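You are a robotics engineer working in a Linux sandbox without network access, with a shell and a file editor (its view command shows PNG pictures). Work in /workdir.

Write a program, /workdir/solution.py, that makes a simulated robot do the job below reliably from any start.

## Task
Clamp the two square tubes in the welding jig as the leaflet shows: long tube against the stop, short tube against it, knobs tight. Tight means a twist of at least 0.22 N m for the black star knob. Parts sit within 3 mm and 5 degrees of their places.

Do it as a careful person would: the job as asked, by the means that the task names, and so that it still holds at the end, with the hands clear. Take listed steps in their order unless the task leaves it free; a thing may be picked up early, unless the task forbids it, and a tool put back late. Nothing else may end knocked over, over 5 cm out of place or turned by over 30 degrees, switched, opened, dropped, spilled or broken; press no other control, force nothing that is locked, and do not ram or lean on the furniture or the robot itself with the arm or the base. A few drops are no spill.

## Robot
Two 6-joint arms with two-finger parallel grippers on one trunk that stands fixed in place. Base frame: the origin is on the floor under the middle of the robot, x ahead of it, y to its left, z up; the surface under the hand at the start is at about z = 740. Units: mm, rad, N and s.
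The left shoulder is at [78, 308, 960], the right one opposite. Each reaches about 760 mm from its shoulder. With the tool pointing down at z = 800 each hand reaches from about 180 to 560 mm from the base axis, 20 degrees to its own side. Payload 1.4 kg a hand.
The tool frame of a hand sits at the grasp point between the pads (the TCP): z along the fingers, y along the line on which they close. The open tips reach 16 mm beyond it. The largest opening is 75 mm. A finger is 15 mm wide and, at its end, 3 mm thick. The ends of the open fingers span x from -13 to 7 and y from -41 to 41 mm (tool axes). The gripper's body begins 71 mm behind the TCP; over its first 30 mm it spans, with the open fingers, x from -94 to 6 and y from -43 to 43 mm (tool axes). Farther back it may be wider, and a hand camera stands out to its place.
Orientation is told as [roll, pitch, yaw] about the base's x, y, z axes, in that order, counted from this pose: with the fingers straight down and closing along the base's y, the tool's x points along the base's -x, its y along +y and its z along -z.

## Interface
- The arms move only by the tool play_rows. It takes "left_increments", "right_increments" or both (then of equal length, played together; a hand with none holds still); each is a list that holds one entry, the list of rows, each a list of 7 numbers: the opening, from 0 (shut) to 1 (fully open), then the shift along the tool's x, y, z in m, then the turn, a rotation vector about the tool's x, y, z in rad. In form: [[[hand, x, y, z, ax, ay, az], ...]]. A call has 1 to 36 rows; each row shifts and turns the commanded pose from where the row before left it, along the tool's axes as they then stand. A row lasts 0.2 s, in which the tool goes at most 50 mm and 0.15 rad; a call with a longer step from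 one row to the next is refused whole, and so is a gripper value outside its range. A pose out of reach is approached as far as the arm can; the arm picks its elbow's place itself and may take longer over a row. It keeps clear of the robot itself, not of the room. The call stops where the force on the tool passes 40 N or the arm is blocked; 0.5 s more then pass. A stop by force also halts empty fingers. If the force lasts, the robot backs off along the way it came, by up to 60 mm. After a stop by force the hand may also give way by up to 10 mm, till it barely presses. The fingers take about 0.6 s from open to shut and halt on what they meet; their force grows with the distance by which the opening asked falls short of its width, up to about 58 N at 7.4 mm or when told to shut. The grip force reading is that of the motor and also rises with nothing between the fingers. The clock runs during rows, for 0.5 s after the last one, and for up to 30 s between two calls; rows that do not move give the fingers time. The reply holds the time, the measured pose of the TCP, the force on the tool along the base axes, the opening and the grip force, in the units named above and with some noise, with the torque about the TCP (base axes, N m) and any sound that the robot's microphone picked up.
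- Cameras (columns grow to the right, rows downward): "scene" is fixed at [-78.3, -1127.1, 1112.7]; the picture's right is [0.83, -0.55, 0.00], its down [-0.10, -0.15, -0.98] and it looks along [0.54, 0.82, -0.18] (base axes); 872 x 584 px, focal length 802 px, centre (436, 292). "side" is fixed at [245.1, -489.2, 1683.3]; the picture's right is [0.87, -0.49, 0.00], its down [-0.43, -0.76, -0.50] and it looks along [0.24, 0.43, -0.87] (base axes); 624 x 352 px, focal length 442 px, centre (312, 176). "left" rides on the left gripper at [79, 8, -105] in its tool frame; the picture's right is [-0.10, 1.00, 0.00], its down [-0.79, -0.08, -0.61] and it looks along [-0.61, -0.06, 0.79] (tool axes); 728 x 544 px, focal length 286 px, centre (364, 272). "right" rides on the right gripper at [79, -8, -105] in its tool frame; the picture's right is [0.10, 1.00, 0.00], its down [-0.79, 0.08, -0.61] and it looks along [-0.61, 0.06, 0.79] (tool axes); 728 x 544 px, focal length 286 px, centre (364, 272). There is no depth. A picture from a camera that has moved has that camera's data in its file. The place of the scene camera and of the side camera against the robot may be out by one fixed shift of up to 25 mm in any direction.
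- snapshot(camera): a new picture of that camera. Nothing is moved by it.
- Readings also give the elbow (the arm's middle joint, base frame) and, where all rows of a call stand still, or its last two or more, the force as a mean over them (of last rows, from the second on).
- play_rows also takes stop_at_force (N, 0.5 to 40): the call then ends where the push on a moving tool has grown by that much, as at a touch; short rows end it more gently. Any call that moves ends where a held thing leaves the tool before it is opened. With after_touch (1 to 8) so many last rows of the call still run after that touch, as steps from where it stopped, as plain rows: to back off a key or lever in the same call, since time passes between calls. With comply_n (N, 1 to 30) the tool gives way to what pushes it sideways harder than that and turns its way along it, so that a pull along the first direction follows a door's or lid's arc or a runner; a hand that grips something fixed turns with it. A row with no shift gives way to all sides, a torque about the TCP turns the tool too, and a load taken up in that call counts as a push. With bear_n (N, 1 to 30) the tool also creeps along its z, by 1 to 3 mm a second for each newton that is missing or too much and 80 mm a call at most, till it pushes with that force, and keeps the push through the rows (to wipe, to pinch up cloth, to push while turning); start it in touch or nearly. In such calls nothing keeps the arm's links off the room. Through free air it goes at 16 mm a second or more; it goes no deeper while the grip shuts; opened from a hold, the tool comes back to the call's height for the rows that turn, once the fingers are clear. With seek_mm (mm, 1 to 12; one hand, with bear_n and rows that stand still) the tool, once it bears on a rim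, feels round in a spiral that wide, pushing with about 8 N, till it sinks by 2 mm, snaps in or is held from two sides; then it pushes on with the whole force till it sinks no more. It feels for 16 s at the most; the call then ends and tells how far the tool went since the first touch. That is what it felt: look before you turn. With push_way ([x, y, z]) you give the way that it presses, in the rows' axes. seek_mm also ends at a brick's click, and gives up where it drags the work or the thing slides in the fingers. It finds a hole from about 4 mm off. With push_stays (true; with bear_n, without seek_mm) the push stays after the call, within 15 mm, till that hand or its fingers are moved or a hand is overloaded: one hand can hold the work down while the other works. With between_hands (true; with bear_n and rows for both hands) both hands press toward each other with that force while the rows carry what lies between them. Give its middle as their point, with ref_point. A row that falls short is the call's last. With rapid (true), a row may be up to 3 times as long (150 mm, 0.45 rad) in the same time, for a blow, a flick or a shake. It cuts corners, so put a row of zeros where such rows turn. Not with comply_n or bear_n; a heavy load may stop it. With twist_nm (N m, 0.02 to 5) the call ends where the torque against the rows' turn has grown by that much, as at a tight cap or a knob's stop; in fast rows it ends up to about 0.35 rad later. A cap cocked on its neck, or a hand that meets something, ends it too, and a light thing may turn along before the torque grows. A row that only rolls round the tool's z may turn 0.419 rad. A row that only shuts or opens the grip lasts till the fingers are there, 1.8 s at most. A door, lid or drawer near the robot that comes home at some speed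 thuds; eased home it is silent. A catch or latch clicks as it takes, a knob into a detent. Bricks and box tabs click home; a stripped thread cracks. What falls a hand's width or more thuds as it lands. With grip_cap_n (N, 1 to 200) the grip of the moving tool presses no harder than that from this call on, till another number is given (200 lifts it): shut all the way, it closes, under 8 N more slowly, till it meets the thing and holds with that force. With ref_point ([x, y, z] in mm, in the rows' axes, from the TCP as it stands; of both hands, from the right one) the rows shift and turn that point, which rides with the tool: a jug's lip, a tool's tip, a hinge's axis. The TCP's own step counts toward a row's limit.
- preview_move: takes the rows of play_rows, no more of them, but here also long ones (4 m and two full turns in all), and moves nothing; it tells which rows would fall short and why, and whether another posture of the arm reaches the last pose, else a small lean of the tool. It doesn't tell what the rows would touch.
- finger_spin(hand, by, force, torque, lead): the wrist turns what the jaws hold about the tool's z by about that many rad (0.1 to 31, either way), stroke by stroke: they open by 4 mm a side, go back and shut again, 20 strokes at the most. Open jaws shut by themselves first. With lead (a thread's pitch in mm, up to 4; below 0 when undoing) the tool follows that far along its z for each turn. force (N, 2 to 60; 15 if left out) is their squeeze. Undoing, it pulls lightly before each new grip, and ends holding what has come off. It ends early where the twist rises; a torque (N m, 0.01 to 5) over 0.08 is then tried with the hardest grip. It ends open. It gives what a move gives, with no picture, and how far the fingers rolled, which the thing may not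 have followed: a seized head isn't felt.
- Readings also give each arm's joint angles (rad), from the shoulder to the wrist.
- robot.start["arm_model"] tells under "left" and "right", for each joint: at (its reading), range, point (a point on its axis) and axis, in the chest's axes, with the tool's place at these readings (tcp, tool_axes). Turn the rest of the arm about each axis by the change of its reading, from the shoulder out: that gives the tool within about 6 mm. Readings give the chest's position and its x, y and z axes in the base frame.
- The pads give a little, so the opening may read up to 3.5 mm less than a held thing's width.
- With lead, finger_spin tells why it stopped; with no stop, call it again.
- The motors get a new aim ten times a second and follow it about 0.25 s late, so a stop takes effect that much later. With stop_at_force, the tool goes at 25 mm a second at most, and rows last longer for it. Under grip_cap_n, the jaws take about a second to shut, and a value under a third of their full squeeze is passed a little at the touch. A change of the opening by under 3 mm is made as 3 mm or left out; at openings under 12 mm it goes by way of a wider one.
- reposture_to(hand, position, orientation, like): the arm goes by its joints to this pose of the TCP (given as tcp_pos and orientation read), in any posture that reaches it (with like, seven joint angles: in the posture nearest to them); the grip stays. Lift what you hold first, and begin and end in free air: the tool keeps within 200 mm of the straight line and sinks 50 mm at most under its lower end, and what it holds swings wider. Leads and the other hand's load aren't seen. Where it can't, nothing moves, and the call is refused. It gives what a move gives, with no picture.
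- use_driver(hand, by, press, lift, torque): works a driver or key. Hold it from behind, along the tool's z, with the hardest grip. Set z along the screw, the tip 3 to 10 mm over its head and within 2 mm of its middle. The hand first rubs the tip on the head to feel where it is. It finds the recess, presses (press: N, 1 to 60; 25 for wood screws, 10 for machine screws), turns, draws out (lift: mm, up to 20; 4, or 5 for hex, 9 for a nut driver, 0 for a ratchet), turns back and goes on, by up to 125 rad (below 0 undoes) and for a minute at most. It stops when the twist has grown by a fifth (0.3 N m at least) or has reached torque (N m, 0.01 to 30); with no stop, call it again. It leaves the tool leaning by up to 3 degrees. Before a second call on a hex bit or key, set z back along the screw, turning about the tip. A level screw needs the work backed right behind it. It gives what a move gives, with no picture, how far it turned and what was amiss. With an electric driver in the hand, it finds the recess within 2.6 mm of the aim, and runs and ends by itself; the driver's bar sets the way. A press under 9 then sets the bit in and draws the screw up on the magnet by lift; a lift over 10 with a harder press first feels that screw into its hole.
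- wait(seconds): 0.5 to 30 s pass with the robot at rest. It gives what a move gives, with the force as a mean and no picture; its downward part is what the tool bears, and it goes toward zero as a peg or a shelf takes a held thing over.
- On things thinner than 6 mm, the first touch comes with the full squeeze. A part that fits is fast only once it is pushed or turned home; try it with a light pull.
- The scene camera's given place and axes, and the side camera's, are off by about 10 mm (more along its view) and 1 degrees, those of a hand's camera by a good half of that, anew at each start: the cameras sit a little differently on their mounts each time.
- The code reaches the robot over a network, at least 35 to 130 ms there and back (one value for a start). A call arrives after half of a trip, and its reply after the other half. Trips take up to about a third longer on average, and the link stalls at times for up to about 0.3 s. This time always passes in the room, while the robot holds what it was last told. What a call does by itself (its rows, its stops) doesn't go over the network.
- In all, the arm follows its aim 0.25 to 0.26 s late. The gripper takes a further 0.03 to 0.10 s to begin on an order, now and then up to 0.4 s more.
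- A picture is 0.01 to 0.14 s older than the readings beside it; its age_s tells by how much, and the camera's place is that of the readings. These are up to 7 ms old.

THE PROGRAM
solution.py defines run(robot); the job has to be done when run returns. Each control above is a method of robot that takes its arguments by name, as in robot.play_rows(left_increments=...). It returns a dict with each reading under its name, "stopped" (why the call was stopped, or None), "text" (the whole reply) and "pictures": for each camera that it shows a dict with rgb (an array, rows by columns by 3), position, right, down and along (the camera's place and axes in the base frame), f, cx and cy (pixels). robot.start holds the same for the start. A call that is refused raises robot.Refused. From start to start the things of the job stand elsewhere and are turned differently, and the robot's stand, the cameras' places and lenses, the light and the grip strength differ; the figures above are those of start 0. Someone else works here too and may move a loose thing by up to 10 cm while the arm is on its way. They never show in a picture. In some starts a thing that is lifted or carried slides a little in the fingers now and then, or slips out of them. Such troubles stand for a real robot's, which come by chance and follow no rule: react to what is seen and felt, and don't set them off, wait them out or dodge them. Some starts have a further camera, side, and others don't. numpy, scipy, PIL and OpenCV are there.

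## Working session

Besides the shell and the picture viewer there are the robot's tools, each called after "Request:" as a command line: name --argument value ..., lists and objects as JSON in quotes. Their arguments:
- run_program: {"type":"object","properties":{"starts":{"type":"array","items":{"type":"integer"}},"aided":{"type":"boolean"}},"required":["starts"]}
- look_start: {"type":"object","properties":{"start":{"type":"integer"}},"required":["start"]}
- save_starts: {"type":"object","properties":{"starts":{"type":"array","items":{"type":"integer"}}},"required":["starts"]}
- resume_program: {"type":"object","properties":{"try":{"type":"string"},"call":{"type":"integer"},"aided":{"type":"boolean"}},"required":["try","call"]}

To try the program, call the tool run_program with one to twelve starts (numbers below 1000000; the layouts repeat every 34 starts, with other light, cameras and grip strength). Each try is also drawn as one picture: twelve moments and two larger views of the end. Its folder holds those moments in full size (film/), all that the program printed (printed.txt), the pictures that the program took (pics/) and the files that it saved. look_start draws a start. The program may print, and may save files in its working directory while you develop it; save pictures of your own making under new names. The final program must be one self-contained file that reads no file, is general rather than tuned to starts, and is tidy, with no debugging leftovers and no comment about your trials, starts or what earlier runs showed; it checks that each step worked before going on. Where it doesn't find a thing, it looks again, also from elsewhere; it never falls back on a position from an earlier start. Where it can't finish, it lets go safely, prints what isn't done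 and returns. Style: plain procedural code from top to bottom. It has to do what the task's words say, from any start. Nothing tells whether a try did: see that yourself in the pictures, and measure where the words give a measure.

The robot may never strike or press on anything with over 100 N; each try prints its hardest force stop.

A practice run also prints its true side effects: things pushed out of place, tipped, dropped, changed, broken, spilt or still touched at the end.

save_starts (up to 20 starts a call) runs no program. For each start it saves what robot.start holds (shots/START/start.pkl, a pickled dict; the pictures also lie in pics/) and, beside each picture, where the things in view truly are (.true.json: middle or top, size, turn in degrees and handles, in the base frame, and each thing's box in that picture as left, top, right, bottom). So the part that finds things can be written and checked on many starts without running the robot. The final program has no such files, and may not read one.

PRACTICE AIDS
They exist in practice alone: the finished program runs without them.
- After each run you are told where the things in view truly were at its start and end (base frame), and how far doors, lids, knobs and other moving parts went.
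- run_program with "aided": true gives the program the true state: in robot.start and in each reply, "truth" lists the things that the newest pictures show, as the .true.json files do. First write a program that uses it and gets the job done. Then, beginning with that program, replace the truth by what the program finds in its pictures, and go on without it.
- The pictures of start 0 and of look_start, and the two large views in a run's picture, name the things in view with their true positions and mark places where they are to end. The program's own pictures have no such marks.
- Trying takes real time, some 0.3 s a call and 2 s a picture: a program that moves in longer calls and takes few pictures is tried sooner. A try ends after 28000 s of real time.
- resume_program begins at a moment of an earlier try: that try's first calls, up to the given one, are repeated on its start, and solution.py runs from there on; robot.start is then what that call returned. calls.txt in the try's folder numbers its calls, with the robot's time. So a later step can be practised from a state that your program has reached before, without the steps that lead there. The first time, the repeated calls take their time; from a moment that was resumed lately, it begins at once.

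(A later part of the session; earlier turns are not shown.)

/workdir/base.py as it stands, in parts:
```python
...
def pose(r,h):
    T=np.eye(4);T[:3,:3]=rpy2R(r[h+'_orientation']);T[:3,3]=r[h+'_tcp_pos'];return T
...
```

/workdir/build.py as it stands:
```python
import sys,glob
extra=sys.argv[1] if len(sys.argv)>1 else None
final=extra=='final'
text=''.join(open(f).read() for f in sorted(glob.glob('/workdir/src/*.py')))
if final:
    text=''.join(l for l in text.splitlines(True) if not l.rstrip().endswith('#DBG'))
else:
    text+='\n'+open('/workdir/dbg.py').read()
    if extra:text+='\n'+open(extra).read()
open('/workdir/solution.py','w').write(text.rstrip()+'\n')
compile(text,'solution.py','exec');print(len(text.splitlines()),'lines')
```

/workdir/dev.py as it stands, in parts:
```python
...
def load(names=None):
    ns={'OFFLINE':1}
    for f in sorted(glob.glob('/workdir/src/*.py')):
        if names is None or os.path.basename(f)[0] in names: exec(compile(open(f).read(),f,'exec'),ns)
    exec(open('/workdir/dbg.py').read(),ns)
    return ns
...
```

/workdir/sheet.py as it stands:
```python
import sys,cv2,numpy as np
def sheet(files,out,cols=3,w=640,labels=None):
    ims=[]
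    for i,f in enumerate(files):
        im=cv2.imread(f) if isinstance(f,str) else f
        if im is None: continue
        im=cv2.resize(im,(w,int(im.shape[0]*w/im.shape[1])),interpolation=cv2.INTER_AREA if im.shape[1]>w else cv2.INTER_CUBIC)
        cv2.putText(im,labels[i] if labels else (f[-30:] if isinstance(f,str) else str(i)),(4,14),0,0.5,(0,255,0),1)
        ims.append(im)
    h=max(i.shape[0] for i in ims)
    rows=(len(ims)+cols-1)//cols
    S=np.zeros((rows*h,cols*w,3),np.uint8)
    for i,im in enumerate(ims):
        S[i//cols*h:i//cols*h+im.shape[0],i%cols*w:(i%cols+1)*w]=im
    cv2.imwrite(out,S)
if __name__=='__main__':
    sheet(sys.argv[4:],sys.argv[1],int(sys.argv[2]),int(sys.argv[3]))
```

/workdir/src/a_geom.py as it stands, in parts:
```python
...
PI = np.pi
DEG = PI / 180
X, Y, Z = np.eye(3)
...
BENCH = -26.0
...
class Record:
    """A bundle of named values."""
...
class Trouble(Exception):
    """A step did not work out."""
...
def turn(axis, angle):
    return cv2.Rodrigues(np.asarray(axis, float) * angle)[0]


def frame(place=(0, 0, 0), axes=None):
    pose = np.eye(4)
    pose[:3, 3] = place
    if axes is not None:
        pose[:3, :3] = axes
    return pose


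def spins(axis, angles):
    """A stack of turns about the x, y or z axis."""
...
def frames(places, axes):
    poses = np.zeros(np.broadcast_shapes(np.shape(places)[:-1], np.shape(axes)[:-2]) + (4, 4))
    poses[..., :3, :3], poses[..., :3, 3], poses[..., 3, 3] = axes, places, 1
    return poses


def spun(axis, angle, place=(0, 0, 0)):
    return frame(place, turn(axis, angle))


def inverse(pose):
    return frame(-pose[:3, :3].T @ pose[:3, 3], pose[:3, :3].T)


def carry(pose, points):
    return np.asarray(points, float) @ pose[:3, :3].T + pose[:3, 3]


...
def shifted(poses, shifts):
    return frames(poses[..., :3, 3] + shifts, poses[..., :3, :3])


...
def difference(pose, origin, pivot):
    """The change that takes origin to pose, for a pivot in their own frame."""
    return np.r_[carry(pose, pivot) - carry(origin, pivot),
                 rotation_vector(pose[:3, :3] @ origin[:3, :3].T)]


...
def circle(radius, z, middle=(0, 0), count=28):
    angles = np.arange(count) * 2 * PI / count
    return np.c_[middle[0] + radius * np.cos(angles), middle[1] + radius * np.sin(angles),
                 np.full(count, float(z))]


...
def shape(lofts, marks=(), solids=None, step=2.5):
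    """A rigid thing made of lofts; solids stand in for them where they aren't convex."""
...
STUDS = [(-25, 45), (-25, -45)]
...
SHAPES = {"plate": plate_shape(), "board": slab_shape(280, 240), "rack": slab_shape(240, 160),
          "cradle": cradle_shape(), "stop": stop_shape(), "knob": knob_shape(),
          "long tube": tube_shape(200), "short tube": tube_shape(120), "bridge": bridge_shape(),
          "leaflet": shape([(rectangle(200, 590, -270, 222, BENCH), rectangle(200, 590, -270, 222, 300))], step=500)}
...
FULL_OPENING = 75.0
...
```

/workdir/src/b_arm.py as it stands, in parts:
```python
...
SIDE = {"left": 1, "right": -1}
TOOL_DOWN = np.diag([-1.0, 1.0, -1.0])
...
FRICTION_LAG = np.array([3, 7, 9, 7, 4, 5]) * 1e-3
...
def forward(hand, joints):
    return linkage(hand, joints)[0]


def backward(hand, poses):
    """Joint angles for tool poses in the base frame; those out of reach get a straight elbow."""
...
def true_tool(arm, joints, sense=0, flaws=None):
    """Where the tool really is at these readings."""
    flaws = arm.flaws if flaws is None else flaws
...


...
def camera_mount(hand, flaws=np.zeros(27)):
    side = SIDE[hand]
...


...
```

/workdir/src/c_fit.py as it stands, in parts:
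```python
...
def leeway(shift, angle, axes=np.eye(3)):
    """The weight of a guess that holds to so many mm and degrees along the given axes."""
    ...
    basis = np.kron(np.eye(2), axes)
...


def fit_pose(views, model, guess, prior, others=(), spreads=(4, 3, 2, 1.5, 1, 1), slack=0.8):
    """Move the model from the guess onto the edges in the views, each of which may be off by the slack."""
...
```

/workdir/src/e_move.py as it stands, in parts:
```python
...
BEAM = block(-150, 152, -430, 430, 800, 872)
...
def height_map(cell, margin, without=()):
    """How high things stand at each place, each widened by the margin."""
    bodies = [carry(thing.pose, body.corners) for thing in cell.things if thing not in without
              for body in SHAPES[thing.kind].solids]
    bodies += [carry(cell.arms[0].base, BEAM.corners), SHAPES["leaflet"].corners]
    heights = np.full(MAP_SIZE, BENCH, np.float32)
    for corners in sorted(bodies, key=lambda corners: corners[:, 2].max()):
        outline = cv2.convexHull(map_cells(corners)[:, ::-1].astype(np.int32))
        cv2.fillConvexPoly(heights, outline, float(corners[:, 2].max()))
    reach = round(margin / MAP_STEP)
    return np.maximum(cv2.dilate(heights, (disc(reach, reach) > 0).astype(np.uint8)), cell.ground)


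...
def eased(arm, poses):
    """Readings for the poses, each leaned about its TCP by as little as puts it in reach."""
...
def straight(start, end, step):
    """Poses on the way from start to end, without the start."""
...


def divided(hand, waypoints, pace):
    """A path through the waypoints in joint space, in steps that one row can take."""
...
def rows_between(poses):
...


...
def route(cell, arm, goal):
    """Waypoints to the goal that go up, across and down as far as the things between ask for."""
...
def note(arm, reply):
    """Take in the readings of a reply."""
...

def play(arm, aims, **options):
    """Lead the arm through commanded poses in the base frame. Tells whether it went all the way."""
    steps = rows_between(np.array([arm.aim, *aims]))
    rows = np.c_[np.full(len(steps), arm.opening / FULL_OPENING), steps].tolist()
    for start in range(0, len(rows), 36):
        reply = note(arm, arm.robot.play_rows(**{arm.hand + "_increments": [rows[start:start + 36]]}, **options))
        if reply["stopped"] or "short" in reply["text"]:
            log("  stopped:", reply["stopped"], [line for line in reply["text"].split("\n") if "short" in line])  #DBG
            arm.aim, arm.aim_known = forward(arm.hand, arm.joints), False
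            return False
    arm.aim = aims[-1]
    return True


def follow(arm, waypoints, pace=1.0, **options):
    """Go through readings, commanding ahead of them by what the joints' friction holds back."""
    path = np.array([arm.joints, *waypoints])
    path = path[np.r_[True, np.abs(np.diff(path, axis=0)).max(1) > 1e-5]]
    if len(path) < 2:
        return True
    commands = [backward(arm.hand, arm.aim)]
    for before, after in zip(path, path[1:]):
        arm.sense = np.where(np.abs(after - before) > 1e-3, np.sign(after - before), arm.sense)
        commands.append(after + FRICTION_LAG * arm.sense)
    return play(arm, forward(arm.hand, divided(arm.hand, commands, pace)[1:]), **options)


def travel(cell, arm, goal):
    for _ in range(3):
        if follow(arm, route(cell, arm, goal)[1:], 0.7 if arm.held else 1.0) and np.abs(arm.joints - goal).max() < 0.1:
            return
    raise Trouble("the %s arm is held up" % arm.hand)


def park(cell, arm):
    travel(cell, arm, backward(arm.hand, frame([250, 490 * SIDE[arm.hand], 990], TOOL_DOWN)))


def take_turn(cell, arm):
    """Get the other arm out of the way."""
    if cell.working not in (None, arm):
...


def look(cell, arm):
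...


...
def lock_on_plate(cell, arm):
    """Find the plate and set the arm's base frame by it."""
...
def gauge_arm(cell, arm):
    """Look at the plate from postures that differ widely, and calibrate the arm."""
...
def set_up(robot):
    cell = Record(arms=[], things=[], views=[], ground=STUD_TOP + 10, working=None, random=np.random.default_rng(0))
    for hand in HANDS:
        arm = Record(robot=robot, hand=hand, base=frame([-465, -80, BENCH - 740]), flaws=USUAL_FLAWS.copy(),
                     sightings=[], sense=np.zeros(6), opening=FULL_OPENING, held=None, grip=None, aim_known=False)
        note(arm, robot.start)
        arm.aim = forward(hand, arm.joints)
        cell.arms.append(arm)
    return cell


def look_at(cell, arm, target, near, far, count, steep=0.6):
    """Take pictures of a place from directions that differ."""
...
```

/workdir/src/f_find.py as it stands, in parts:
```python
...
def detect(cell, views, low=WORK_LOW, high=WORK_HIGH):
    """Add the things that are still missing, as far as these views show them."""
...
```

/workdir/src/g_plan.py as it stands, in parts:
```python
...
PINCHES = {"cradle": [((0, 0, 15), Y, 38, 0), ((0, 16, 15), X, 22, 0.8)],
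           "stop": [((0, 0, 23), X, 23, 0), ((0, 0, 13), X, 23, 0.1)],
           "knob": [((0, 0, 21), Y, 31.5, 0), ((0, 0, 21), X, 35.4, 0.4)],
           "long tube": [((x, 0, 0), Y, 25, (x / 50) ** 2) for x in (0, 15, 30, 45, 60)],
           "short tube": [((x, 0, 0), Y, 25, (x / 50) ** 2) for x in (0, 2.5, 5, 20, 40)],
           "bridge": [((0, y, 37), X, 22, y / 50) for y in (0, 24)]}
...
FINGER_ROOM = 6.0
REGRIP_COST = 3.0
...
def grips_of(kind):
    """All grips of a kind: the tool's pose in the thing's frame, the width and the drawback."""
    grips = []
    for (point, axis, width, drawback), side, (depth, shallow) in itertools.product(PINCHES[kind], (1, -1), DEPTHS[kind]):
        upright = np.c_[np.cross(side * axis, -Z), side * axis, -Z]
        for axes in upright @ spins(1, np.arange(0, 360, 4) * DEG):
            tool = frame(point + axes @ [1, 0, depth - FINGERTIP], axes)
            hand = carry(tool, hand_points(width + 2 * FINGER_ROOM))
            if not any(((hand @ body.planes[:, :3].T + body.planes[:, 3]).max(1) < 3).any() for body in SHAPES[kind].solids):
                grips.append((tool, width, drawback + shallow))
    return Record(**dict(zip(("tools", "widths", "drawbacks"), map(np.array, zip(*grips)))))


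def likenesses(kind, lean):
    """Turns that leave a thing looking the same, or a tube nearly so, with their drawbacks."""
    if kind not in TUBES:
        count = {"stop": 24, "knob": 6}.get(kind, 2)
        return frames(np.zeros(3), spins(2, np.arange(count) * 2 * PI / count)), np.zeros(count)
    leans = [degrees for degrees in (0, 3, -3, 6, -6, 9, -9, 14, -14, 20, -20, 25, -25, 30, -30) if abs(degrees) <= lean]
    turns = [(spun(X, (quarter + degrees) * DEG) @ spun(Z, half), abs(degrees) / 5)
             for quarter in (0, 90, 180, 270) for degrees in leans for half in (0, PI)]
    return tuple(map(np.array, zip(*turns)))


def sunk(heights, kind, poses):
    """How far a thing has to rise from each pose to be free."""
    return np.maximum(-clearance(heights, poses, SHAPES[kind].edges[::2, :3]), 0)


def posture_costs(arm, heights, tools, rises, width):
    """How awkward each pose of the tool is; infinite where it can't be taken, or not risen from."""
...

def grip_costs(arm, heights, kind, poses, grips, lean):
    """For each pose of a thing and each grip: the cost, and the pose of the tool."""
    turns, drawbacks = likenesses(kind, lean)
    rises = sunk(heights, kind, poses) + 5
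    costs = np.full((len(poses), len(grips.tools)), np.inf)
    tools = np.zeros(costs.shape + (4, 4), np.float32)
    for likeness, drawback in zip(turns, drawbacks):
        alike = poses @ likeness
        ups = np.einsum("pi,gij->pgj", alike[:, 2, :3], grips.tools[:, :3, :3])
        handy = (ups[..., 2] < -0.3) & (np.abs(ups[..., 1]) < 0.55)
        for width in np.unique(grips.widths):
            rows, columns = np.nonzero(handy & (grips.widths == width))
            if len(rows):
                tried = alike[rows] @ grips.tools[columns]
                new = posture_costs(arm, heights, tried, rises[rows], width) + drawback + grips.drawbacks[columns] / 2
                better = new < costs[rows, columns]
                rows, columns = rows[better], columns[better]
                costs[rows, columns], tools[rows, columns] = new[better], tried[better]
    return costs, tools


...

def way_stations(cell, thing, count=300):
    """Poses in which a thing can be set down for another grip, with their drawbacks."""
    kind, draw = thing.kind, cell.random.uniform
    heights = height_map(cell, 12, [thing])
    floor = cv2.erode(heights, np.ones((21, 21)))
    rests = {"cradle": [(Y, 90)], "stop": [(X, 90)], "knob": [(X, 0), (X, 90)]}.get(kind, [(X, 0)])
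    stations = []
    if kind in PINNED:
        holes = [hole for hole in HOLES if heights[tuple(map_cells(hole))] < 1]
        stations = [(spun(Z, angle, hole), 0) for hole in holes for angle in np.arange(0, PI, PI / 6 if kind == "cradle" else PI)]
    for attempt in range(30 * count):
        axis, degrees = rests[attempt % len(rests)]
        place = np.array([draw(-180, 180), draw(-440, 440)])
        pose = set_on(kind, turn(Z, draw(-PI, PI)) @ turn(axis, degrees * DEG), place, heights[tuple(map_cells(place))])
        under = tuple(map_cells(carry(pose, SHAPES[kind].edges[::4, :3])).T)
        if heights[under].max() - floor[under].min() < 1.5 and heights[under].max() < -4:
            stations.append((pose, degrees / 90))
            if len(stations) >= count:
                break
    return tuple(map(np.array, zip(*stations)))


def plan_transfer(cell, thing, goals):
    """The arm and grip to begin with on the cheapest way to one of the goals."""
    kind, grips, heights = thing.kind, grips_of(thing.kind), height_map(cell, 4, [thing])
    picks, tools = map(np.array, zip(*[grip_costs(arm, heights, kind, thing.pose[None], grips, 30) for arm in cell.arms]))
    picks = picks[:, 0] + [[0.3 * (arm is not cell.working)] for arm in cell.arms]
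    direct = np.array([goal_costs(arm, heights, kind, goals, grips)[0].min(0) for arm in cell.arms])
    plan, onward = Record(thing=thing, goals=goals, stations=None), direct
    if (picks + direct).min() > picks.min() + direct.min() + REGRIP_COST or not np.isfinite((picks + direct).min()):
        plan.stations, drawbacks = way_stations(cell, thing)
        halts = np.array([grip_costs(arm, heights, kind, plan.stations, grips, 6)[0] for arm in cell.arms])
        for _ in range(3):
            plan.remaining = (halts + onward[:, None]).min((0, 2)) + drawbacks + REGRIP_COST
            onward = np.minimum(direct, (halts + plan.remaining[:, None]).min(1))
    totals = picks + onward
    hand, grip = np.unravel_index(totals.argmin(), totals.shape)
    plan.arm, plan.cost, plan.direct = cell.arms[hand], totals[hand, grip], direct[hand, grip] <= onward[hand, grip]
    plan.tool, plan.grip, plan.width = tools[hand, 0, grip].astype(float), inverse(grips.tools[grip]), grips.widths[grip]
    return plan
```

```bash
cd /workdir && python3 - <<'EOF'
p='src/g_plan.py';s=open(p).read()
a=s.index('def grip_costs');b=s.index('def way_stations')
s=s[:a]+'''def grip_costs(arm, heights, kind, poses, grips, alikes):
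    """For each pose of a thing and each grip: the cost, and the pose of the tool."""
    rises = sunk(heights, kind, poses) + 5
    costs = np.full((len(poses), len(grips.tools)), np.inf)
    tools = np.zeros(costs.shape + (4, 4), np.float32)
    for likeness, drawback in alikes:
        alike = poses @ likeness
        ups = np.einsum("pi,gij->pgj", alike[:, 2, :3], grips.tools[:, :3, :3])
        handy = (ups[..., 2] < -0.3) & (np.abs(ups[..., 1]) < 0.55)
        for width in np.unique(grips.widths):
            rows, columns = np.nonzero(handy & (grips.widths == width))
            if len(rows):
                tried = alike[rows] @ grips.tools[columns]
                new = posture_costs(arm, heights, tried, rises[rows], width) + drawback + grips.drawbacks[columns] / 2
                better = new < costs[rows, columns]
                rows, columns = rows[better], columns[better]
                costs[rows, columns], tools[rows, columns] = new[better], tried[better]
    return costs, tools


def goal_costs(arm, heights, kind, goal, grips):
    """For each grip the cost and the tool's pose at the goal. A knob needs room to be turned."""
    if kind != "knob":
        costs, tools = grip_costs(arm, heights, kind, goal[None], grips, likenesses(kind, 9))
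        return costs[0], tools[0].astype(float)
    turned = goal @ frames(np.zeros(3), spins(2, -np.arange(24) * 15 * DEG))
    costs, tools = grip_costs(arm, heights, kind, turned, grips, [(np.eye(4), 0)])
    ahead = np.cumsum([np.roll(costs, -k, 0) for k in range(13)], axis=0)
    costs = np.min([ahead[k] / (k + 1) + 8 / k for k in range(3, 13)], axis=0)
    best, columns = costs.argmin(0), np.arange(costs.shape[1])
    return costs[best, columns], tools[best, columns].astype(float)


'''+s[b:]
a=s.index('def likenesses');b=s.index('def sunk')
s=s[:a]+'''def likenesses(kind, lean=0):
    """Turns that leave a thing looking the same, or a tube nearly so, with their drawbacks."""
    if kind not in TUBES:
        return [(spun(Z, angle * DEG), 0) for angle in range(0, 360, {"stop": 15, "knob": 60}.get(kind, 180))]
    leans = [degrees for degrees in (0, 3, -3, 6, -6, 9, -9, 14, -14, 20, -20, 25, -25, 30, -30) if abs(degrees) <= lean]
    return [(spun(X, (quarter + degrees) * DEG) @ spun(Z, half), abs(degrees) / 5)
            for quarter in (0, 90, 180, 270) for degrees in leans for half in (0, PI)]


'''+s[b:]
a=s.index('def plan_transfer')
s=s[:a]+'''def plan_transfer(cell, thing, goal):
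    """The arm and grip to begin with on the cheapest way to the goal."""
    kind, grips, heights = thing.kind, grips_of(thing.kind), height_map(cell, 4, [thing])
    picks, tools = zip(*[grip_costs(arm, heights, kind, thing.pose[None], grips, likenesses(kind, 30)) for arm in cell.arms])
    picks = np.vstack(picks) + [[0.3 * (arm is not cell.working)] for arm in cell.arms]
    direct = np.array([goal_costs(arm, heights, kind, goal, grips)[0] for arm in cell.arms])
    plan, onward = Record(thing=thing, goal=goal, stations=None), direct
    if np.isfinite(picks.min() + direct.min()) and (picks + direct).min() > picks.min() + direct.min() + REGRIP_COST:
        plan.stations, drawbacks = way_stations(cell, thing)
        halts = np.array([grip_costs(arm, heights, kind, plan.stations, grips, likenesses(kind))[0] for arm in cell.arms])
        for _ in range(3):
            plan.remaining = (halts + onward[:, None]).min((0, 2)) + drawbacks + REGRIP_COST
            onward = np.minimum(direct, (halts + plan.remaining[:, None]).min(1))
    totals = picks + onward
    hand, grip = np.unravel_index(totals.argmin(), totals.shape)
    plan.arm, plan.cost, plan.direct = cell.arms[hand], totals[hand, grip], direct[hand, grip] <= onward[hand, grip]
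    plan.tool, plan.grip, plan.width = tools[hand][0, grip].astype(float), inverse(grips.tools[grip]), grips.widths[grip]
    return plan


'''
s=s.replace('''((0, 0, 13), X, 23, 0.1)],''','''((0, 0, 13), X, 23, 0.1), ((0, 0, 30), X, 23, 0.6)],''').replace("for x in (0, 15, 30, 45, 60)","for x in (0, 20, 40, 60, 85)").replace("for x in (0, 2.5, 5, 20, 40)","for x in (0, 3, 20, 45)")
s=s.replace("np.arange(0, 360, 4) * DEG","np.arange(0, 360, 6 if kind in TUBES else 4) * DEG").replace("count=300","count=200")
open(p,'w').write(s)

p='src/e_move.py';s=open(p).read()
a=s.index('def play(');b=s.index('def park(')
s=s[:a]+'''def play(arm, aims, **options):
    """Lead the arm through commanded poses in the base frame. Tells whether it went all the way."""
    steps = rows_between(np.array([arm.aim, *aims]))
    rows = np.c_[np.full(len(steps), arm.opening / FULL_OPENING), steps].tolist()
    for start in range(0, len(rows), 36):
        reply = note(arm, arm.robot.play_rows(**{arm.hand + "_increments": [rows[start:start + 36]]}, **options))
        if reply["stopped"] or "short" in reply["text"]:
            log("  stopped:", reply["stopped"], [line for line in reply["text"].split("\\n") if "short" in line])  #DBG
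            arm.aim, arm.aim_known = forward(arm.hand, arm.joints), False
            return False
    arm.aim = aims[-1]
    return True


def follow(arm, waypoints, pace=1.0, free=True, **options):
    """Go through readings, commanding ahead of them by what the joints' friction holds back.

    What is left over at the end of a move through free air is made up for in the next ones.
    """
    path = np.array([arm.joints, *waypoints])
    commands = [backward(arm.hand, arm.aim)]
    for before, after in zip(path, path[1:]):
        arm.sense = np.where(np.abs(after - before) > 1e-3, np.sign(after - before), arm.sense)
        commands.append(after + FRICTION_LAG * arm.sense)
    aims = list(forward(arm.hand, divided(arm.hand, commands, pace)[1:]))
    if not play(arm, aims + aims[-1:] * 2, **options):
        return False
    if free:
        arm.aim = forward(arm.hand, commands[-1] + (0.4 if arm.aim_known else 1) * (arm.joints - path[-1]))
        arm.aim_known = True
    return True


def tool_of(arm):
    return true_tool(arm, arm.joints, arm.sense)


def glide(arm, tool, pace=0.4, **options):
    """Move the tool on a straight line."""
    joints, reachable = eased(arm, straight(tool_of(arm), tool, 18))
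    if not reachable[0]:
        raise Trouble("the %s arm is at the end of its reach" % arm.hand)
    return follow(arm, joints[np.cumprod(reachable) > 0], pace, **options)


def set_fingers(arm, opening):
    arm.opening = min(opening, FULL_OPENING)
    play(arm, [arm.aim] * 2)


def travel(cell, arm, goal):
    for _ in range(3):
        if follow(arm, route(cell, arm, goal)[1:], 0.7 if arm.held else 1.0) and np.abs(arm.joints - goal).max() < 0.1:
            return
    raise Trouble("the %s arm is held up" % arm.hand)


def travel_above(cell, arm, tool, height):
    joints, reachable = eased(arm, shifted(tool, height * Z)[None])
    if not reachable[0]:
        raise Trouble("a place is out of the %s arm's reach" % arm.hand)
    travel(cell, arm, joints[0])


'''+s[b:]
s=s.replace('''    cell = Record(arms=[], things=[], views=[]''','''    fixtures = [Record(kind=kind, pose=np.eye(4), halo=halo, placed=True) for kind, halo in (("plate", 0), ("leaflet", -60))]
    cell = Record(arms=[], things=fixtures, views=[]''').replace('''bodies += [carry(cell.arms[0].base, BEAM.corners), SHAPES["leaflet"].corners]''','''bodies.append(carry(cell.arms[0].base, BEAM.corners))''')
open(p,'w').write(s)
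EOF
cat > src/h_act.py <<'EOF'
# ---------------------------------------------------------------- handling

def others_than(cell, thing):
    return [other for other in cell.things if other is not thing and all(other is not arm.held for arm in cell.arms)]


def refit(cell, thing, views, prior):
    """Bring a thing's pose up to date. Tells whether the views show it about where it was."""
    fit = fit_pose(views, SHAPES[thing.kind], thing.pose, prior, others_than(cell, thing), slack=0.5 * (len(views) > 1))
    log("  refit", thing.kind, fit.score, fit.count, difference(fit.pose, thing.pose, SHAPES[thing.kind].middle) * [1, 1, 1, 57, 57, 57])  #DBG
    if fit.score > 0.55:
        thing.pose = fit.pose
    return fit.score > 0.55


def check_grip(cell, arm):
    """Measure how the held thing sits between the fingers, and return the view that showed it."""
    view, model = look(cell, arm), SHAPES[arm.held.kind]
    prior = leeway((3, 0.5, 3), (1, 8, 1.5), view.tool[:3, :3])
    fit = fit_pose([view], model, view.tool @ arm.grip, prior, spreads=(6, 4, 3, 2, 1.5, 1, 1), slack=0)
    grip = inverse(view.tool) @ fit.pose
    log("  in hand", fit.score, fit.count, difference(grip, arm.grip, carry(inverse(arm.grip), [0, 0, 0])) * [1, 1, 1, 57, 57, 57], "width", arm.width)  #DBG
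    arm.grip = grip
    view.held = [Record(kind=arm.held.kind, pose=fit.pose, halo=1.5)]
    return view


def plate_in(cell, view):
    """Where this view shows the plate; this takes up what the calibration leaves."""
    plate = cell.things[0]
    fit = fit_pose([view], SHAPES["plate"], plate.pose, leeway(1, 0.2), others_than(cell, plate), slack=0)
    log("  plate", fit.score, fit.count, difference(fit.pose, plate.pose, np.zeros(3)) * [1, 1, 1, 57, 57, 57])  #DBG
    return fit.pose if fit.score > 0.5 else plate.pose


def miss(arm, tool):
    return difference(tool_of(arm), tool, np.zeros(3)) * [1, 1, 1, 1 / DEG, 1 / DEG, 1 / DEG]


def pick_up(cell, plan):
    arm, thing = plan.arm, plan.thing
    offset = inverse(thing.pose) @ plan.tool
    set_fingers(arm, FULL_OPENING)
    travel_above(cell, arm, plan.tool, 50)
    if not refit(cell, thing, [look(cell, arm)], leeway((3, 3, 1), (2, 2, 4))):
        return False
    tool = thing.pose @ offset
    set_fingers(arm, plan.width + 2 * FINGER_ROOM)
    glide(arm, tool)
    log("  at grip", miss(arm, tool), arm.force)  #DBG
    set_fingers(arm, 0)
    log("  closed", miss(arm, tool), arm.width, arm.force, arm.reply[arm.hand + "_finger_force"])  #DBG
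    rise = sunk(height_map(cell, 4, [thing]), thing.kind, thing.pose[None])[0]
    arm.held, arm.grip, arm.held_width = thing, plan.grip, plan.width
    glide(arm, shifted(tool_of(arm), (rise + 25) * Z))
    check_grip(cell, arm)
    return True


def put_down(cell, plan):
    arm, thing = plan.arm, plan.thing
    heights = height_map(cell, 4, [thing])
    grips = Record(tools=inverse(arm.grip)[None], widths=np.array([arm.held_width]), drawbacks=np.zeros(1))
    (cost,), (tool,) = goal_costs(arm, heights, thing.kind, plan.goal, grips)
    log("  goal cost", cost)  #DBG
    target = tool @ arm.grip
    depth = sunk(heights, thing.kind, target[None])[0]
    travel_above(cell, arm, tool, depth + 22)
    view = check_grip(cell, arm)
    tool = plate_in(cell, view) @ target @ inverse(arm.grip)
    insert(arm, tool, depth)
    set_fingers(arm, arm.held_width + 2 * FINGER_ROOM)
    log("  opened", miss(arm, tool), arm.force)  #DBG
    arm.held, thing.pose, thing.placed = None, target, True
    glide(arm, shifted(tool, 45 * Z))
    refit(cell, thing, [look(cell, arm)], leeway(2, 3))


def insert(arm, tool, depth):
    glide(arm, shifted(tool, (depth + 3) * Z))
    log("  over", depth, miss(arm, tool), arm.force)  #DBG
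    glide(arm, shifted(tool, (depth - 6) * Z), 0.15, free=False)
    log("  in", miss(arm, tool), arm.force)  #DBG
    if miss(arm, tool)[2] > depth - 3:
        down = (-tool[2, :3]).tolist()
        play(arm, [arm.aim] * 3, bear_n=15, seek_mm=4, push_way=down)
        log("  seek", miss(arm, tool), arm.force, arm.reply["text"])  #DBG
        arm.aim, arm.aim_known = forward(arm.hand, arm.joints), False
    glide(arm, shifted(tool, -2 * Z), 0.15, free=False)
    log("  home", miss(arm, tool), arm.force)  #DBG


EOF
cat > src/i_job.py <<'EOF'
# ---------------------------------------------------------------- the job

SURVEY = [(-150, 200), (-150, 400), (10, 410), (170, 400), (170, 220), (10, 240)]
TUBE_LEVEL = 20.5
STEPS = [("cradle", spun(Z, PI / 2, (50, 50, 0))), ("cradle", spun(Z, PI / 2, (50, -50, 0))),
         ("cradle", frame((0, 0, 0))), ("cradle", frame((-50, 0, 0))), ("stop", frame((50, 100, 0))),
         ("long tube", spun(Z, PI / 2, (50, -11.5, TUBE_LEVEL))), ("short tube", frame((-22.5, 0, TUBE_LEVEL))),
         ("bridge", frame((-25, 0, 0)))] + [("knob", frame((*stud, 41))) for stud in STUDS]


def get_ready(cell):
    """Calibrate both arms and find the parts."""
    for arm in cell.arms:
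        park(cell, arm)
    for arm in cell.arms[::-1]:
        take_turn(cell, arm)
        arm.base = cell.arms[-1].base
        lock_on_plate(cell, arm)
        gauge_arm(cell, arm)
        for x, y in SURVEY:
            look_at(cell, arm, np.array([x, y * SIDE[arm.hand], BENCH]), 260, 320, 2)
    for view in cell.views:
        view.tool = true_tool(view.arm, view.joints, view.sense)
        view.camera = view.tool @ camera_mount(view.arm.hand, view.arm.flaws)
    detect(cell, cell.views)
    cell.ground = BENCH


EOF
cat > dbg.py <<'EOF'
import pickle,time
np.set_printoptions(suppress=True,precision=2,linewidth=220)
import sys as _sys
LOGFILE=_sys.stdout if 'OFFLINE' in globals() else open('log.txt','w')
def log(*a):
    print(*[round(float(x),2) if isinstance(x,(float,np.floating)) else x for x in a],file=LOGFILE,flush=True)
def pack_view(v):
    d={k:x for k,x in v.__dict__.items() if k not in('image','clear','hand','arm','held') and not k.startswith('_')}
    d['jpg']=cv2.imencode('.webp',v.image,[cv2.IMWRITE_WEBP_QUALITY,101])[1];d['mask']=cv2.imencode('.png',v.clear.astype(np.uint8))[1]
    d['h']=v.arm.hand;d['held']=[(t.kind,t.pose) for t in v.held];d['solids']=[(b.corners,b.planes) for b in v.hand]
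    return d
def plain(t):return {k:x for k,x in t.__dict__.items() if isinstance(x,(str,float,int,bool,np.ndarray,np.generic,type(None)))}
def dump(cell,name='cell.pkl',first=0):
    pickle.dump(dict(views=[pack_view(v) for v in cell.views[first:]],arms=[dict(plain(a),sightings=[s.__dict__ for s in a.sightings]) for a in cell.arms],
        things=[plain(t) for t in cell.things],working=cell.working and cell.working.hand,ground=cell.ground),open(name,'wb'))
class Counted:
    def __init__(s,robot,n=0):s.robot=robot;s.n=n;s.start=robot.start;s.Refused=robot.Refused
    def __getattr__(s,name):
        f=getattr(s.robot,name)
        def g(**k):
            s.n+=1;return f(**k)
        return g
def checkpoint(cell,tag=''):
    n=cell.arms[0].robot.n;log('== checkpoint',n,tag,'t',cell.arms[0].reply['time_s'],cell.arms[1].reply['time_s'],'views',len(cell.views),'cpu',time.process_time());dump(cell,'state%d.pkl'%n,len(cell.views))
def restore(robot,path):
    d=pickle.load(open(path,'rb'));robot=Counted(robot,int(path.split('state')[1][:-4]))
    cell=Record(arms=[],things=[Record(**t) for t in d['things']],views=[],ground=d['ground'],working=None,random=np.random.default_rng(0))
    for a in d['arms']:
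        arm=Record(**a);arm.robot=robot;arm.sightings=[Record(**s) for s in arm.sightings];arm.reply=dict(time_s=0);cell.arms.append(arm)
        if arm.hand==d['working']:cell.working=arm
    return cell
EOF
cat > x3.py <<'EOF'
def run(robot):
    cell=set_up(Counted(robot))
    try:
        get_ready(cell);checkpoint(cell,'ready')
        for kind,goal in STEPS[:5]:
            plan=min((plan_transfer(cell,t,goal) for t in cell.things if t.kind==kind and not t.placed),key=lambda p:p.cost)
            log(kind,plan.arm.hand,plan.cost,plan.direct,plan.width,'tilt',np.arcsin(plan.tool[2,0])/DEG,plan.thing.pose[:3,3])
            take_turn(cell,plan.arm)
            if pick_up(cell,plan):put_down(cell,plan)
            checkpoint(cell,kind)
    finally:dump(cell)
EOF
python3 build.py x3.py
```

```text
1477 lines
```

Request:
run_program --starts '[22]'

```text
start 22: the program ran to its end; ended at 230 s after 135 calls; force stops 0; side effects: none; picture: runs/010_start22/film.png
truly, at the start (base frame, mm): fixture plate middle [440.0, 180.0, 781.0], turned -90.0 degrees; blue tube cradle middle [356.0, 586.0, 760.0], turned 26.0 degrees; blue tube cradle middle [580.0, 521.0, 760.0], turned -15.0 degrees; blue tube cradle middle [420.0, 480.0, 762.0], turned -90.0 degrees; blue tube cradle middle [420.0, 400.0, 762.0], turned -90.0 degrees; orange end stop middle [500.0, 440.0, 767.0], turned -90.0 degrees; long square tube middle [520.0, -115.0, 770.0], turned -90.0 degrees; short square tube middle [455.0, -115.0, 770.0], turned -90.0 degrees; red clamp bridge middle [390.0, -115.0, 778.0], turned -90.0 degrees; black star knob middle [226.0, -44.0, 754.0], turned 150.0 degrees; black star knob middle [300.0, -232.0, 772.0], turned -2.0 degrees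; locator rack middle [420.0, 440.0, 749.0], turned -90.0 degrees; tube board middle [410.0, -115.0, 749.0], turned -90.0 degrees
truly, at the end (base frame, mm): fixture plate middle [440.0, 180.0, 781.0], turned -90.0 degrees; blue tube cradle middle [399.0, 579.0, 751.0], turned 19.0 degrees; blue tube cradle middle [580.0, 521.0, 760.0], turned -15.0 degrees; blue tube cradle middle [420.0, 480.0, 762.0], turned -90.0 degrees; blue tube cradle middle [420.0, 400.0, 762.0], turned -90.0 degrees; orange end stop middle [494.0, 280.0, 785.0], turned -115.0 degrees; long square tube middle [520.0, -115.0, 770.0], turned -90.0 degrees; short square tube middle [455.0, -115.0, 770.0], turned -90.0 degrees; red clamp bridge middle [390.0, -115.0, 778.0], turned -90.0 degrees; black star knob middle [226.0, -44.0, 754.0], turned 150.0 degrees; black star knob middle [300.0, -232.0, 772.0], turned -2.0 degrees; locator rack middle [420.0, 440.0, 749.0], turned -90.0 degrees; leaflet middle [826.0, 203.0, 873.0], turned -89.0 degrees; tube board middle [410.0, -115.0, 749.0], turned -90.0 degrees
```

```bash
cd /workdir && grep -v -E "^gauge|^plate|cand" runs/010_start22/log.txt | cut -c1-400
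```

```text
flaws 0.41 [-19.66  16.33  -1.17] [-0.3  -0.6  -4.34 -0.07  0.07  0.43  3.33  3.35  0.04  0.04  0.23  0.84 -0.07 -0.02 -0.   -0.01 -0.05 -0.04] [-8.13 -0.65  7.91] [-0.12  0.55 -0.1 ]
flaws 0.71 [  7.95 -11.54  -3.68] [-0.1  -1.08  1.35  0.35  0.03  2.1   0.16 -1.22  0.05  0.04  0.42  0.91 -0.08 -0.03  0.01 -0.02 -0.04 -0.06] [-2.5   1.94  2.12] [-0.22 -0.41 -0.02]
== checkpoint 106 ready t 154.8 75.5 views 51 cpu 36.69
cradle left 0.39 True 38 tilt -0.11 [-82.74 405.31 -10.66]
  refit cradle 0.12 187 [ 0.15 -0.93  0.02  0.21 -0.11  0.54]
== checkpoint 109 cradle t 184.6 75.5 views 52 cpu 37.4
cradle left 0.44 True 38 tilt -0.11 [-82.74 405.31 -10.66]
  refit cradle 0.12 191 [-0.3   0.05 -0.08 -0.04 -0.05  0.08]
== checkpoint 112 cradle t 187.2 75.5 views 53 cpu 37.78
cradle left 0.37 True 38 tilt -0.11 [-82.74 405.31 -10.66]
  refit cradle 0.11 187 [-0.2   0.18 -0.02  0.05 -0.11 -0.56]
== checkpoint 115 cradle t 189.8 75.5 views 54 cpu 38.21
cradle left 1.11 True 38 tilt -16.11 [-82.74 405.31 -10.66]
  refit cradle 0.14 217 [ 1.63  2.43  0.18  0.1  -0.06  4.57]
== checkpoint 118 cradle t 192.7 75.5 views 55 cpu 38.65
stop left 0.25 True 23 tilt -8.04 [ 60.7  258.61  -9.12]
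  refit stop 0.84 56 [ 0.06  1.97 -0.29  0.18  0.4  -0.01]
  at grip [-3.81 -1.35 -1.18 -0.09  0.25 -0.12] [-0.6  0.4  0.2]
  closed [-4.1  -1.07 -1.66 -0.35  0.38 -0.09] 22.1 [-0.9 -0.2  0.4] 49.9
  in hand 0.85 60 [-4.97 -0.11  0.46  0.11  0.37 -0.04] width 22.1
  goal cost 0.11
  in hand 0.85 61 [-0.68 -0.02  0.93  0.01  0.31 -0.  ] width 22.1
  plate 0.9 269 [ 0.97  0.05  0.15 -0.02  0.    0.06]
  over 16.0 [-1.47  0.88 17.97 -0.22  0.32  0.16] [ 0.  -0.9 -1.1]
  in [-1.9   0.03 13.18 -0.22  0.32  0.16] [ 0.3 -1.2  2.8]
  seek [-2.22  1.13 11.86  0.16 -0.63 -0.81] [-0.7 -0.5  6.7] time_s: 225.5
left_tcp_pos: [482.2, 280.5, 809.9]
left_orientation: [-0.002, -0.202, 0.01]
left_wrist_force: [-0.7, -0.5, 6.7]
left_mean force: [-1.37, -0.07, 7.38]
left_ft_torque: [-0.04, 0.08, -0.02]
left_gripper_width: 22.1
left_finger_force: 50.3
left_joint angles: [0.044, 0.698, 0.0, 1.555, 0.686, 1.58, 0.054]
left_elbow: [248.9, 292.1, 1162.1]
right_tcp_pos: [247.8, -489.4, 989.5]
right_orientation: [0.007, 0.003, 0.003]
right_wrist_force: [0.1, -0.8, 0.0]
right_mean force: [0.13, -0.1, -0.07]
right_ft_torque: [0.02, -0.04, 0.03]
right_gripper_width: 75.1
right_finger_force: 0.1
right_joint angles: [-0.686, 0.108, 0.0, 1.674, 1.367, 1.569, -0.689]
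right_elbow: [97.8, -331.1, 1222.1]
left joints allow a turn about the tool's z of: [2.094, -1.92]
the left tool went since the first touch: [-0.2, -0.3, 0.0]
chest position: [-0.0, -0.0, 960.0]
chest axes: [[1.0, 0.0, 0.0001], [0.0, 1.0, 0.0001], [-0.0001, -0.0001, 1.0]]
  home [ 8.06 -0.42  8.09  0.14 -1.17  0.43] [0.4 0.8 8.9]
  opened [  2.71   0.31 -14.14  -0.11   0.18   0.8 ] [-2.1  0.2  5.7]
  refit stop 0.44 55 [ 0.39 -0.19 -0.17 -0.15  0.07 -0.12]
== checkpoint 135 stop t 230.0 75.5 views 59 cpu 40.48
```

```bash
cd /workdir && tail -18 runs/010_start22/calls.txt | cut -c1-200; ls runs/010_start22 runs/010_start22/pics | tail -30; python3 sheet.py v/a.png 3 600 $(ls runs/010_start22/pics/*.png | tail -5)
```

```text
118 192.7 s snapshot
119 195.3 s play_rows
120 197.3 s play_rows
121 197.4 s snapshot
122 198.6 s play_rows
123 200.4 s play_rows
124 201.5 s play_rows
125 203.3 s play_rows
126 203.4 s snapshot
127 205.6 s play_rows
128 205.7 s snapshot
129 207.1 s play_rows
130 208.5 s play_rows
131 225.5 s play_rows
132 227.1 s play_rows
133 228.2 s play_rows
134 230.0 s play_rows
135 230.1 s snapshot
115_left.json
115_left.png
117_left.json
117_left.png
119_left.json
119_left.png
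122_left.json
122_left.png
124_left.json
124_left.png
126_left.json
126_left.png
129_left.json
129_left.png
133_left.json
133_left.png
136_left.json
136_left.png
139_left.json
139_left.png
143_left.json
143_left.png
146_left.json
146_left.png
152_left.json
152_left.png
154_left.json
154_left.png
162_left.json
162_left.png
```

View /workdir/v/a.png

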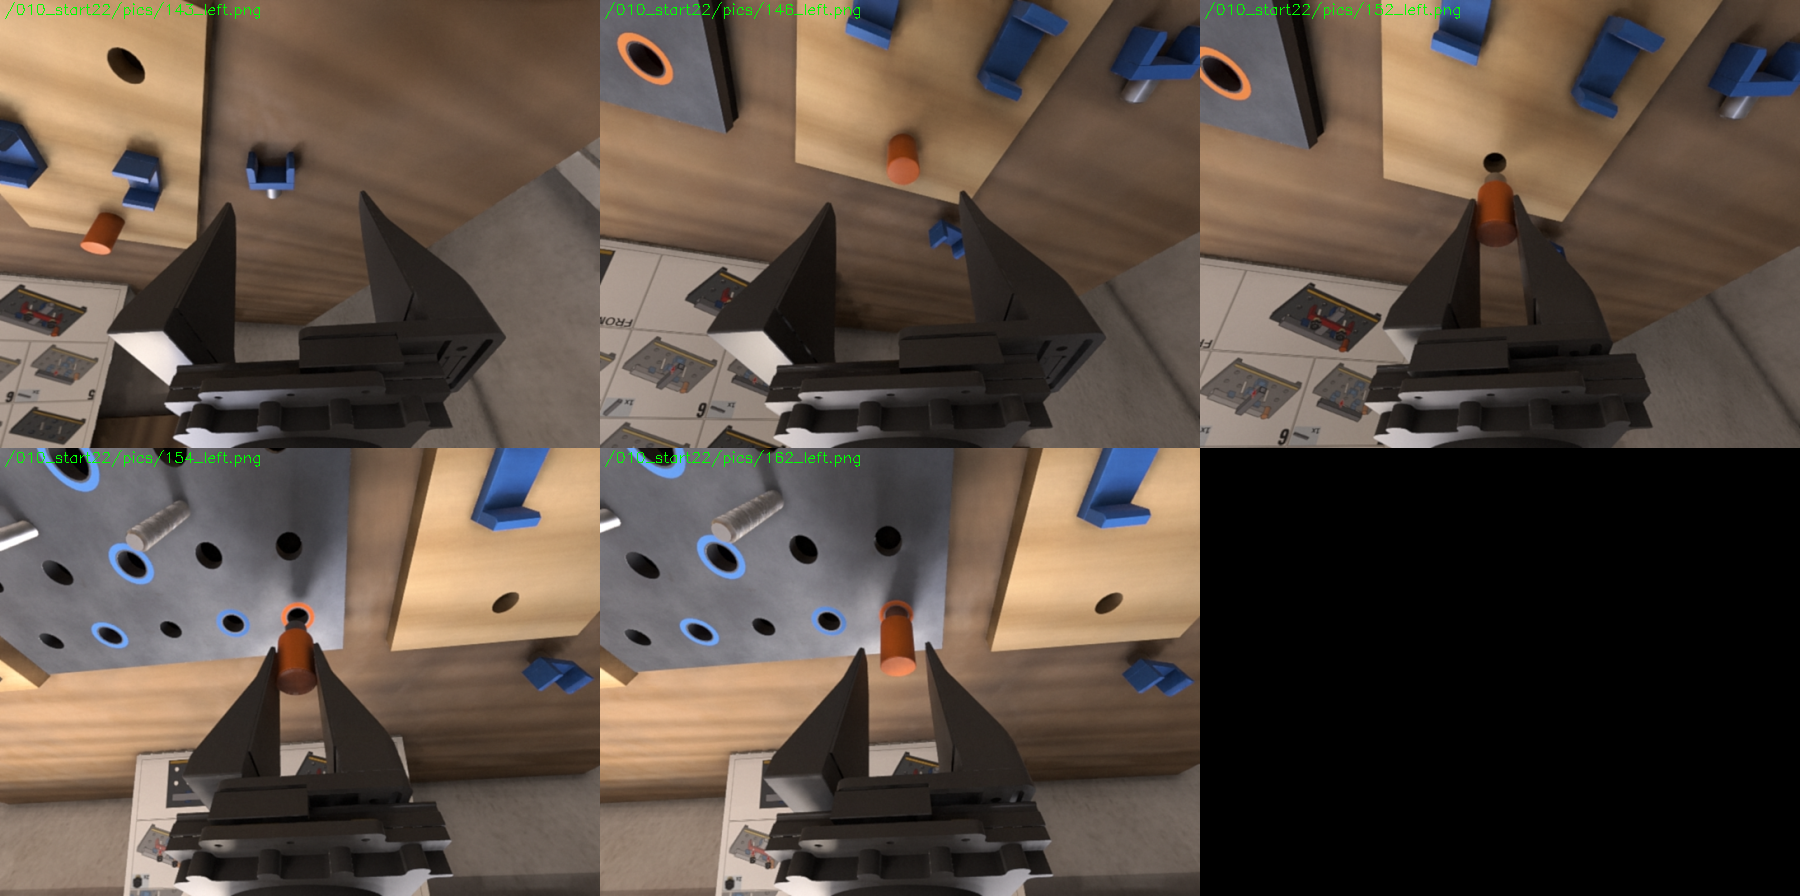

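```bash
cd /workdir && cat > x4.py <<'EOF'
def run(robot):
    cell=restore(robot,'/workdir/runs/010_start22/state118.pkl');arm=cell.arms[0];note(arm,robot.start)
    rng=np.random.default_rng(1);D=[]
    for place,pitch in(((470,200,900),0),((590,120,860),-.5)):
        P=frame(place,turn(Y,pitch)@TOOL_DOWN)
        note(arm,robot.reposture_to(hand='left',position=list(place),orientation=[0,pitch,0]));arm.aim=P;q0=backward('left',P)
        for k in range(70):
            amp=[.002,.004,.008,.016,.04][rng.integers(5)];qa=backward('left',arm.aim)
            q=qa+rng.uniform(-1,1,6)*amp*1.5-(qa-q0)*amp*8;n=[1,3][rng.integers(2)];before=arm.joints
            play(arm,list(forward('left',np.linspace(qa,q,n+1)[1:])));a=arm.joints
            play(arm,[arm.aim]*2);b=arm.joints
            if k%10==0:play(arm,[arm.aim]*25)
            D.append((qa,q,n,before,a,b,arm.joints,arm.force))
    pickle.dump(D,open('steps.pkl','wb'))
EOF
python3 build.py x4.py
```

```text
1480 lines
```

Request:
resume_program --try "010_start22" --call 118

```text
start 22: the program crashed; ended at 416 s after 186 calls; force stops 0; side effects: none; picture: runs/011_start22/film.png
truly, at the start (base frame, mm): fixture plate middle [440.0, 180.0, 781.0], turned -90.0 degrees; blue tube cradle middle [356.0, 586.0, 760.0], turned 26.0 degrees; blue tube cradle middle [580.0, 521.0, 760.0], turned -15.0 degrees; blue tube cradle middle [420.0, 480.0, 762.0], turned -90.0 degrees; blue tube cradle middle [420.0, 400.0, 762.0], turned -90.0 degrees; orange end stop middle [500.0, 440.0, 767.0], turned -90.0 degrees; long square tube middle [520.0, -115.0, 770.0], turned -90.0 degrees; short square tube middle [455.0, -115.0, 770.0], turned -90.0 degrees; red clamp bridge middle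 [390.0, -115.0, 778.0], turned -90.0 degrees; black star knob middle [226.0, -44.0, 754.0], turned 150.0 degrees; black star knob middle [300.0, -232.0, 772.0], turned -2.0 degrees; locator rack middle [420.0, 440.0, 749.0], turned -90.0 degrees; tube board middle [410.0, -115.0, 749.0], turned -90.0 degrees
truly, at the end (base frame, mm): fixture plate middle [440.0, 180.0, 781.0], turned -90.0 degrees; blue tube cradle middle [399.0, 579.0, 751.0], turned 19.0 degrees; blue tube cradle middle [580.0, 521.0, 760.0], turned -15.0 degrees; blue tube cradle middle [420.0, 480.0, 762.0], turned -90.0 degrees; blue tube cradle middle [420.0, 400.0, 762.0], turned -90.0 degrees; orange end stop middle [500.0, 440.0, 767.0], turned -90.0 degrees; long square tube middle [520.0, -115.0, 770.0], turned -90.0 degrees; short square tube middle [455.0, -115.0, 770.0], turned -90.0 degrees; red clamp bridge middle [390.0, -115.0, 778.0], turned -90.0 degrees; black star knob middle [226.0, -44.0, 754.0], turned 150.0 degrees; black star knob middle [300.0, -232.0, 772.0], turned -2.0 degrees; leaflet middle [826.0, 203.0, 873.0], turned -89.0 degrees; tube board middle [410.0, -115.0, 749.0], turned -90.0 degrees; locator rack middle [420.0, 440.0, 749.0], turned -90.0 degrees
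Traceback (most recent call last):
  File "solution.py", line 1476, in run
    play(arm,list(forward('left',np.linspace(qa,q,n+1)[1:])));a=arm.joints
    ~~~~^^^^^^^^^^^^^^^^^^^^^^^^^^^^^^^^^^^^^^^^^^^^^^^^^^^^^
  File "solution.py", line 775, in play
    reply = note(arm, arm.robot.play_rows(**{arm.hand + "_increments": [rows[start:start + 36]]}, **options))
                      ~~~~~~~~~~~~~~~~~~~^^^^^^^^^^^^^^^^^^^^^^^^^^^^^^^^^^^^^^^^^^^^^^^^^^^^^^^^^^^^^^^^^^^
  File "solution.py", line 1455, in g
    s.n+=1;return f(**k)
                  ~^^^^^
Refused: row 1 steps farther than a row can; nothing moved
```

```bash
cd /workdir && sed -i 's/\[.002,.004,.008,.016,.04\]/[.002,.004,.008,.014,.024]/' x4.py && python3 build.py x4.py
```

```text
1480 lines
```

Request:
resume_program --try "010_start22" --call 118

```text
start 22: the program ran to its end; ended at 551 s after 296 calls; force stops 0; side effects: none; picture: runs/012_start22/film.png
truly, at the start (base frame, mm): fixture plate middle [440.0, 180.0, 781.0], turned -90.0 degrees; blue tube cradle middle [356.0, 586.0, 760.0], turned 26.0 degrees; blue tube cradle middle [580.0, 521.0, 760.0], turned -15.0 degrees; blue tube cradle middle [420.0, 480.0, 762.0], turned -90.0 degrees; blue tube cradle middle [420.0, 400.0, 762.0], turned -90.0 degrees; orange end stop middle [500.0, 440.0, 767.0], turned -90.0 degrees; long square tube middle [520.0, -115.0, 770.0], turned -90.0 degrees; short square tube middle [455.0, -115.0, 770.0], turned -90.0 degrees; red clamp bridge middle [390.0, -115.0, 778.0], turned -90.0 degrees; black star knob middle [226.0, -44.0, 754.0], turned 150.0 degrees; black star knob middle [300.0, -232.0, 772.0], turned -2.0 degrees; locator rack middle [420.0, 440.0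, 749.0], turned -90.0 degrees; tube board middle [410.0, -115.0, 749.0], turned -90.0 degrees
truly, at the end (base frame, mm): fixture plate middle [440.0, 180.0, 781.0], turned -90.0 degrees; blue tube cradle middle [399.0, 579.0, 751.0], turned 19.0 degrees; blue tube cradle middle [580.0, 521.0, 760.0], turned -15.0 degrees; blue tube cradle middle [420.0, 480.0, 762.0], turned -90.0 degrees; blue tube cradle middle [420.0, 400.0, 762.0], turned -90.0 degrees; orange end stop middle [500.0, 440.0, 767.0], turned -90.0 degrees; long square tube middle [520.0, -115.0, 770.0], turned -90.0 degrees; short square tube middle [455.0, -115.0, 770.0], turned -90.0 degrees; red clamp bridge middle [390.0, -115.0, 778.0], turned -90.0 degrees; black star knob middle [226.0, -44.0, 754.0], turned 150.0 degrees; black star knob middle [300.0, -232.0, 772.0], turned -2.0 degrees; leaflet middle [826.0, 203.0, 873.0], turned -89.0 degrees; locator rack middle [420.0, 440.0, 749.0], turned -90.0 degrees; tube board middle [410.0, -115.0, 749.0], turned -90.0 degrees
```

```bash
cd /workdir && python3 -c "import matplotlib" ; cat > plot.py <<'EOF'
import numpy as np,cv2
def scatter(series,xl,yl,w=420,h=320,title='',lines=False):
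    im=np.full((h,w,3),255,np.uint8);X=lambda x:int((x-xl[0])/(xl[1]-xl[0])*w);Y=lambda y:int(h-(y-yl[0])/(yl[1]-yl[0])*h)
    def ticks(l):
        s=10**np.floor(np.log10((l[1]-l[0])/4));s*=[1,2,5][min(2,int((l[1]-l[0])/4/s/2))];return np.arange(np.ceil(l[0]/s)*s,l[1],s)
    for t in ticks(xl):cv2.line(im,(X(t),0),(X(t),h),(210,)*3 if abs(t)>1e-9 else (120,)*3);cv2.putText(im,'%g'%round(t,6),(X(t)+2,h-4),0,.35,(0,0,0))
    for t in ticks(yl):cv2.line(im,(0,Y(t)),(w,Y(t)),(210,)*3 if abs(t)>1e-9 else (120,)*3);cv2.putText(im,'%g'%round(t,6),(2,Y(t)-2),0,.35,(0,0,0))
    for (x,y),c in zip(series,[(0,0,220),(200,0,0),(0,150,0),(0,140,220),(160,0,160),(0,0,0)]*9):
        P=[(X(a),Y(b)) for a,b in zip(x,y)]
        for p in P:cv2.circle(im,p,2,c,-1)
        if lines:cv2.polylines(im,[np.int32(P)],False,c,1)
    cv2.putText(im,title,(60,14),0,.5,(0,0,0));return im
EOF
cat > t16.py <<'EOF'
import pickle,numpy as np
from plot import *;from sheet import sheet
D=pickle.load(open('runs/012_start22/steps.pkl','rb'));qa,q,n,before,a,b,c,F=[np.array(x) for x in zip(*D)]
ims=[]
for j in range(6):
    x=(q-before)[:,j]*1e3;y=(q-b)[:,j]*1e3
    ims.append(scatter([(x[:70],y[:70]),(x[70:],y[70:])],(-45,45),(-20,20),560,400,'joint %d'%j))
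    print(j,'creep a->b',np.abs(a-b)[:,j].mean()*1e3,'b->c',np.abs(c-b)[::10,j].mean()*1e3)
sheet(ims,'v/a.png',3,560)
EOF
python3 t16.py
```

```text
0 creep a->b 0.447106199069054 b->c 0.18055342591895682
1 creep a->b 0.8185880074643745 b->c 0.35835929527084603
2 creep a->b 1.3690459320099944 b->c 1.0307383756656565
3 creep a->b 1.3790727071915088 b->c 0.6030473713981814
4 creep a->b 0.7632411149542279 b->c 0.16330805454437425
5 creep a->b 0.5349216525271389 b->c 0.3836326523080794Traceback (most recent call last):
  File "<string>", line 1, in <module>
    import matplotlib
ModuleNotFoundError: No module named 'matplotlib'
```

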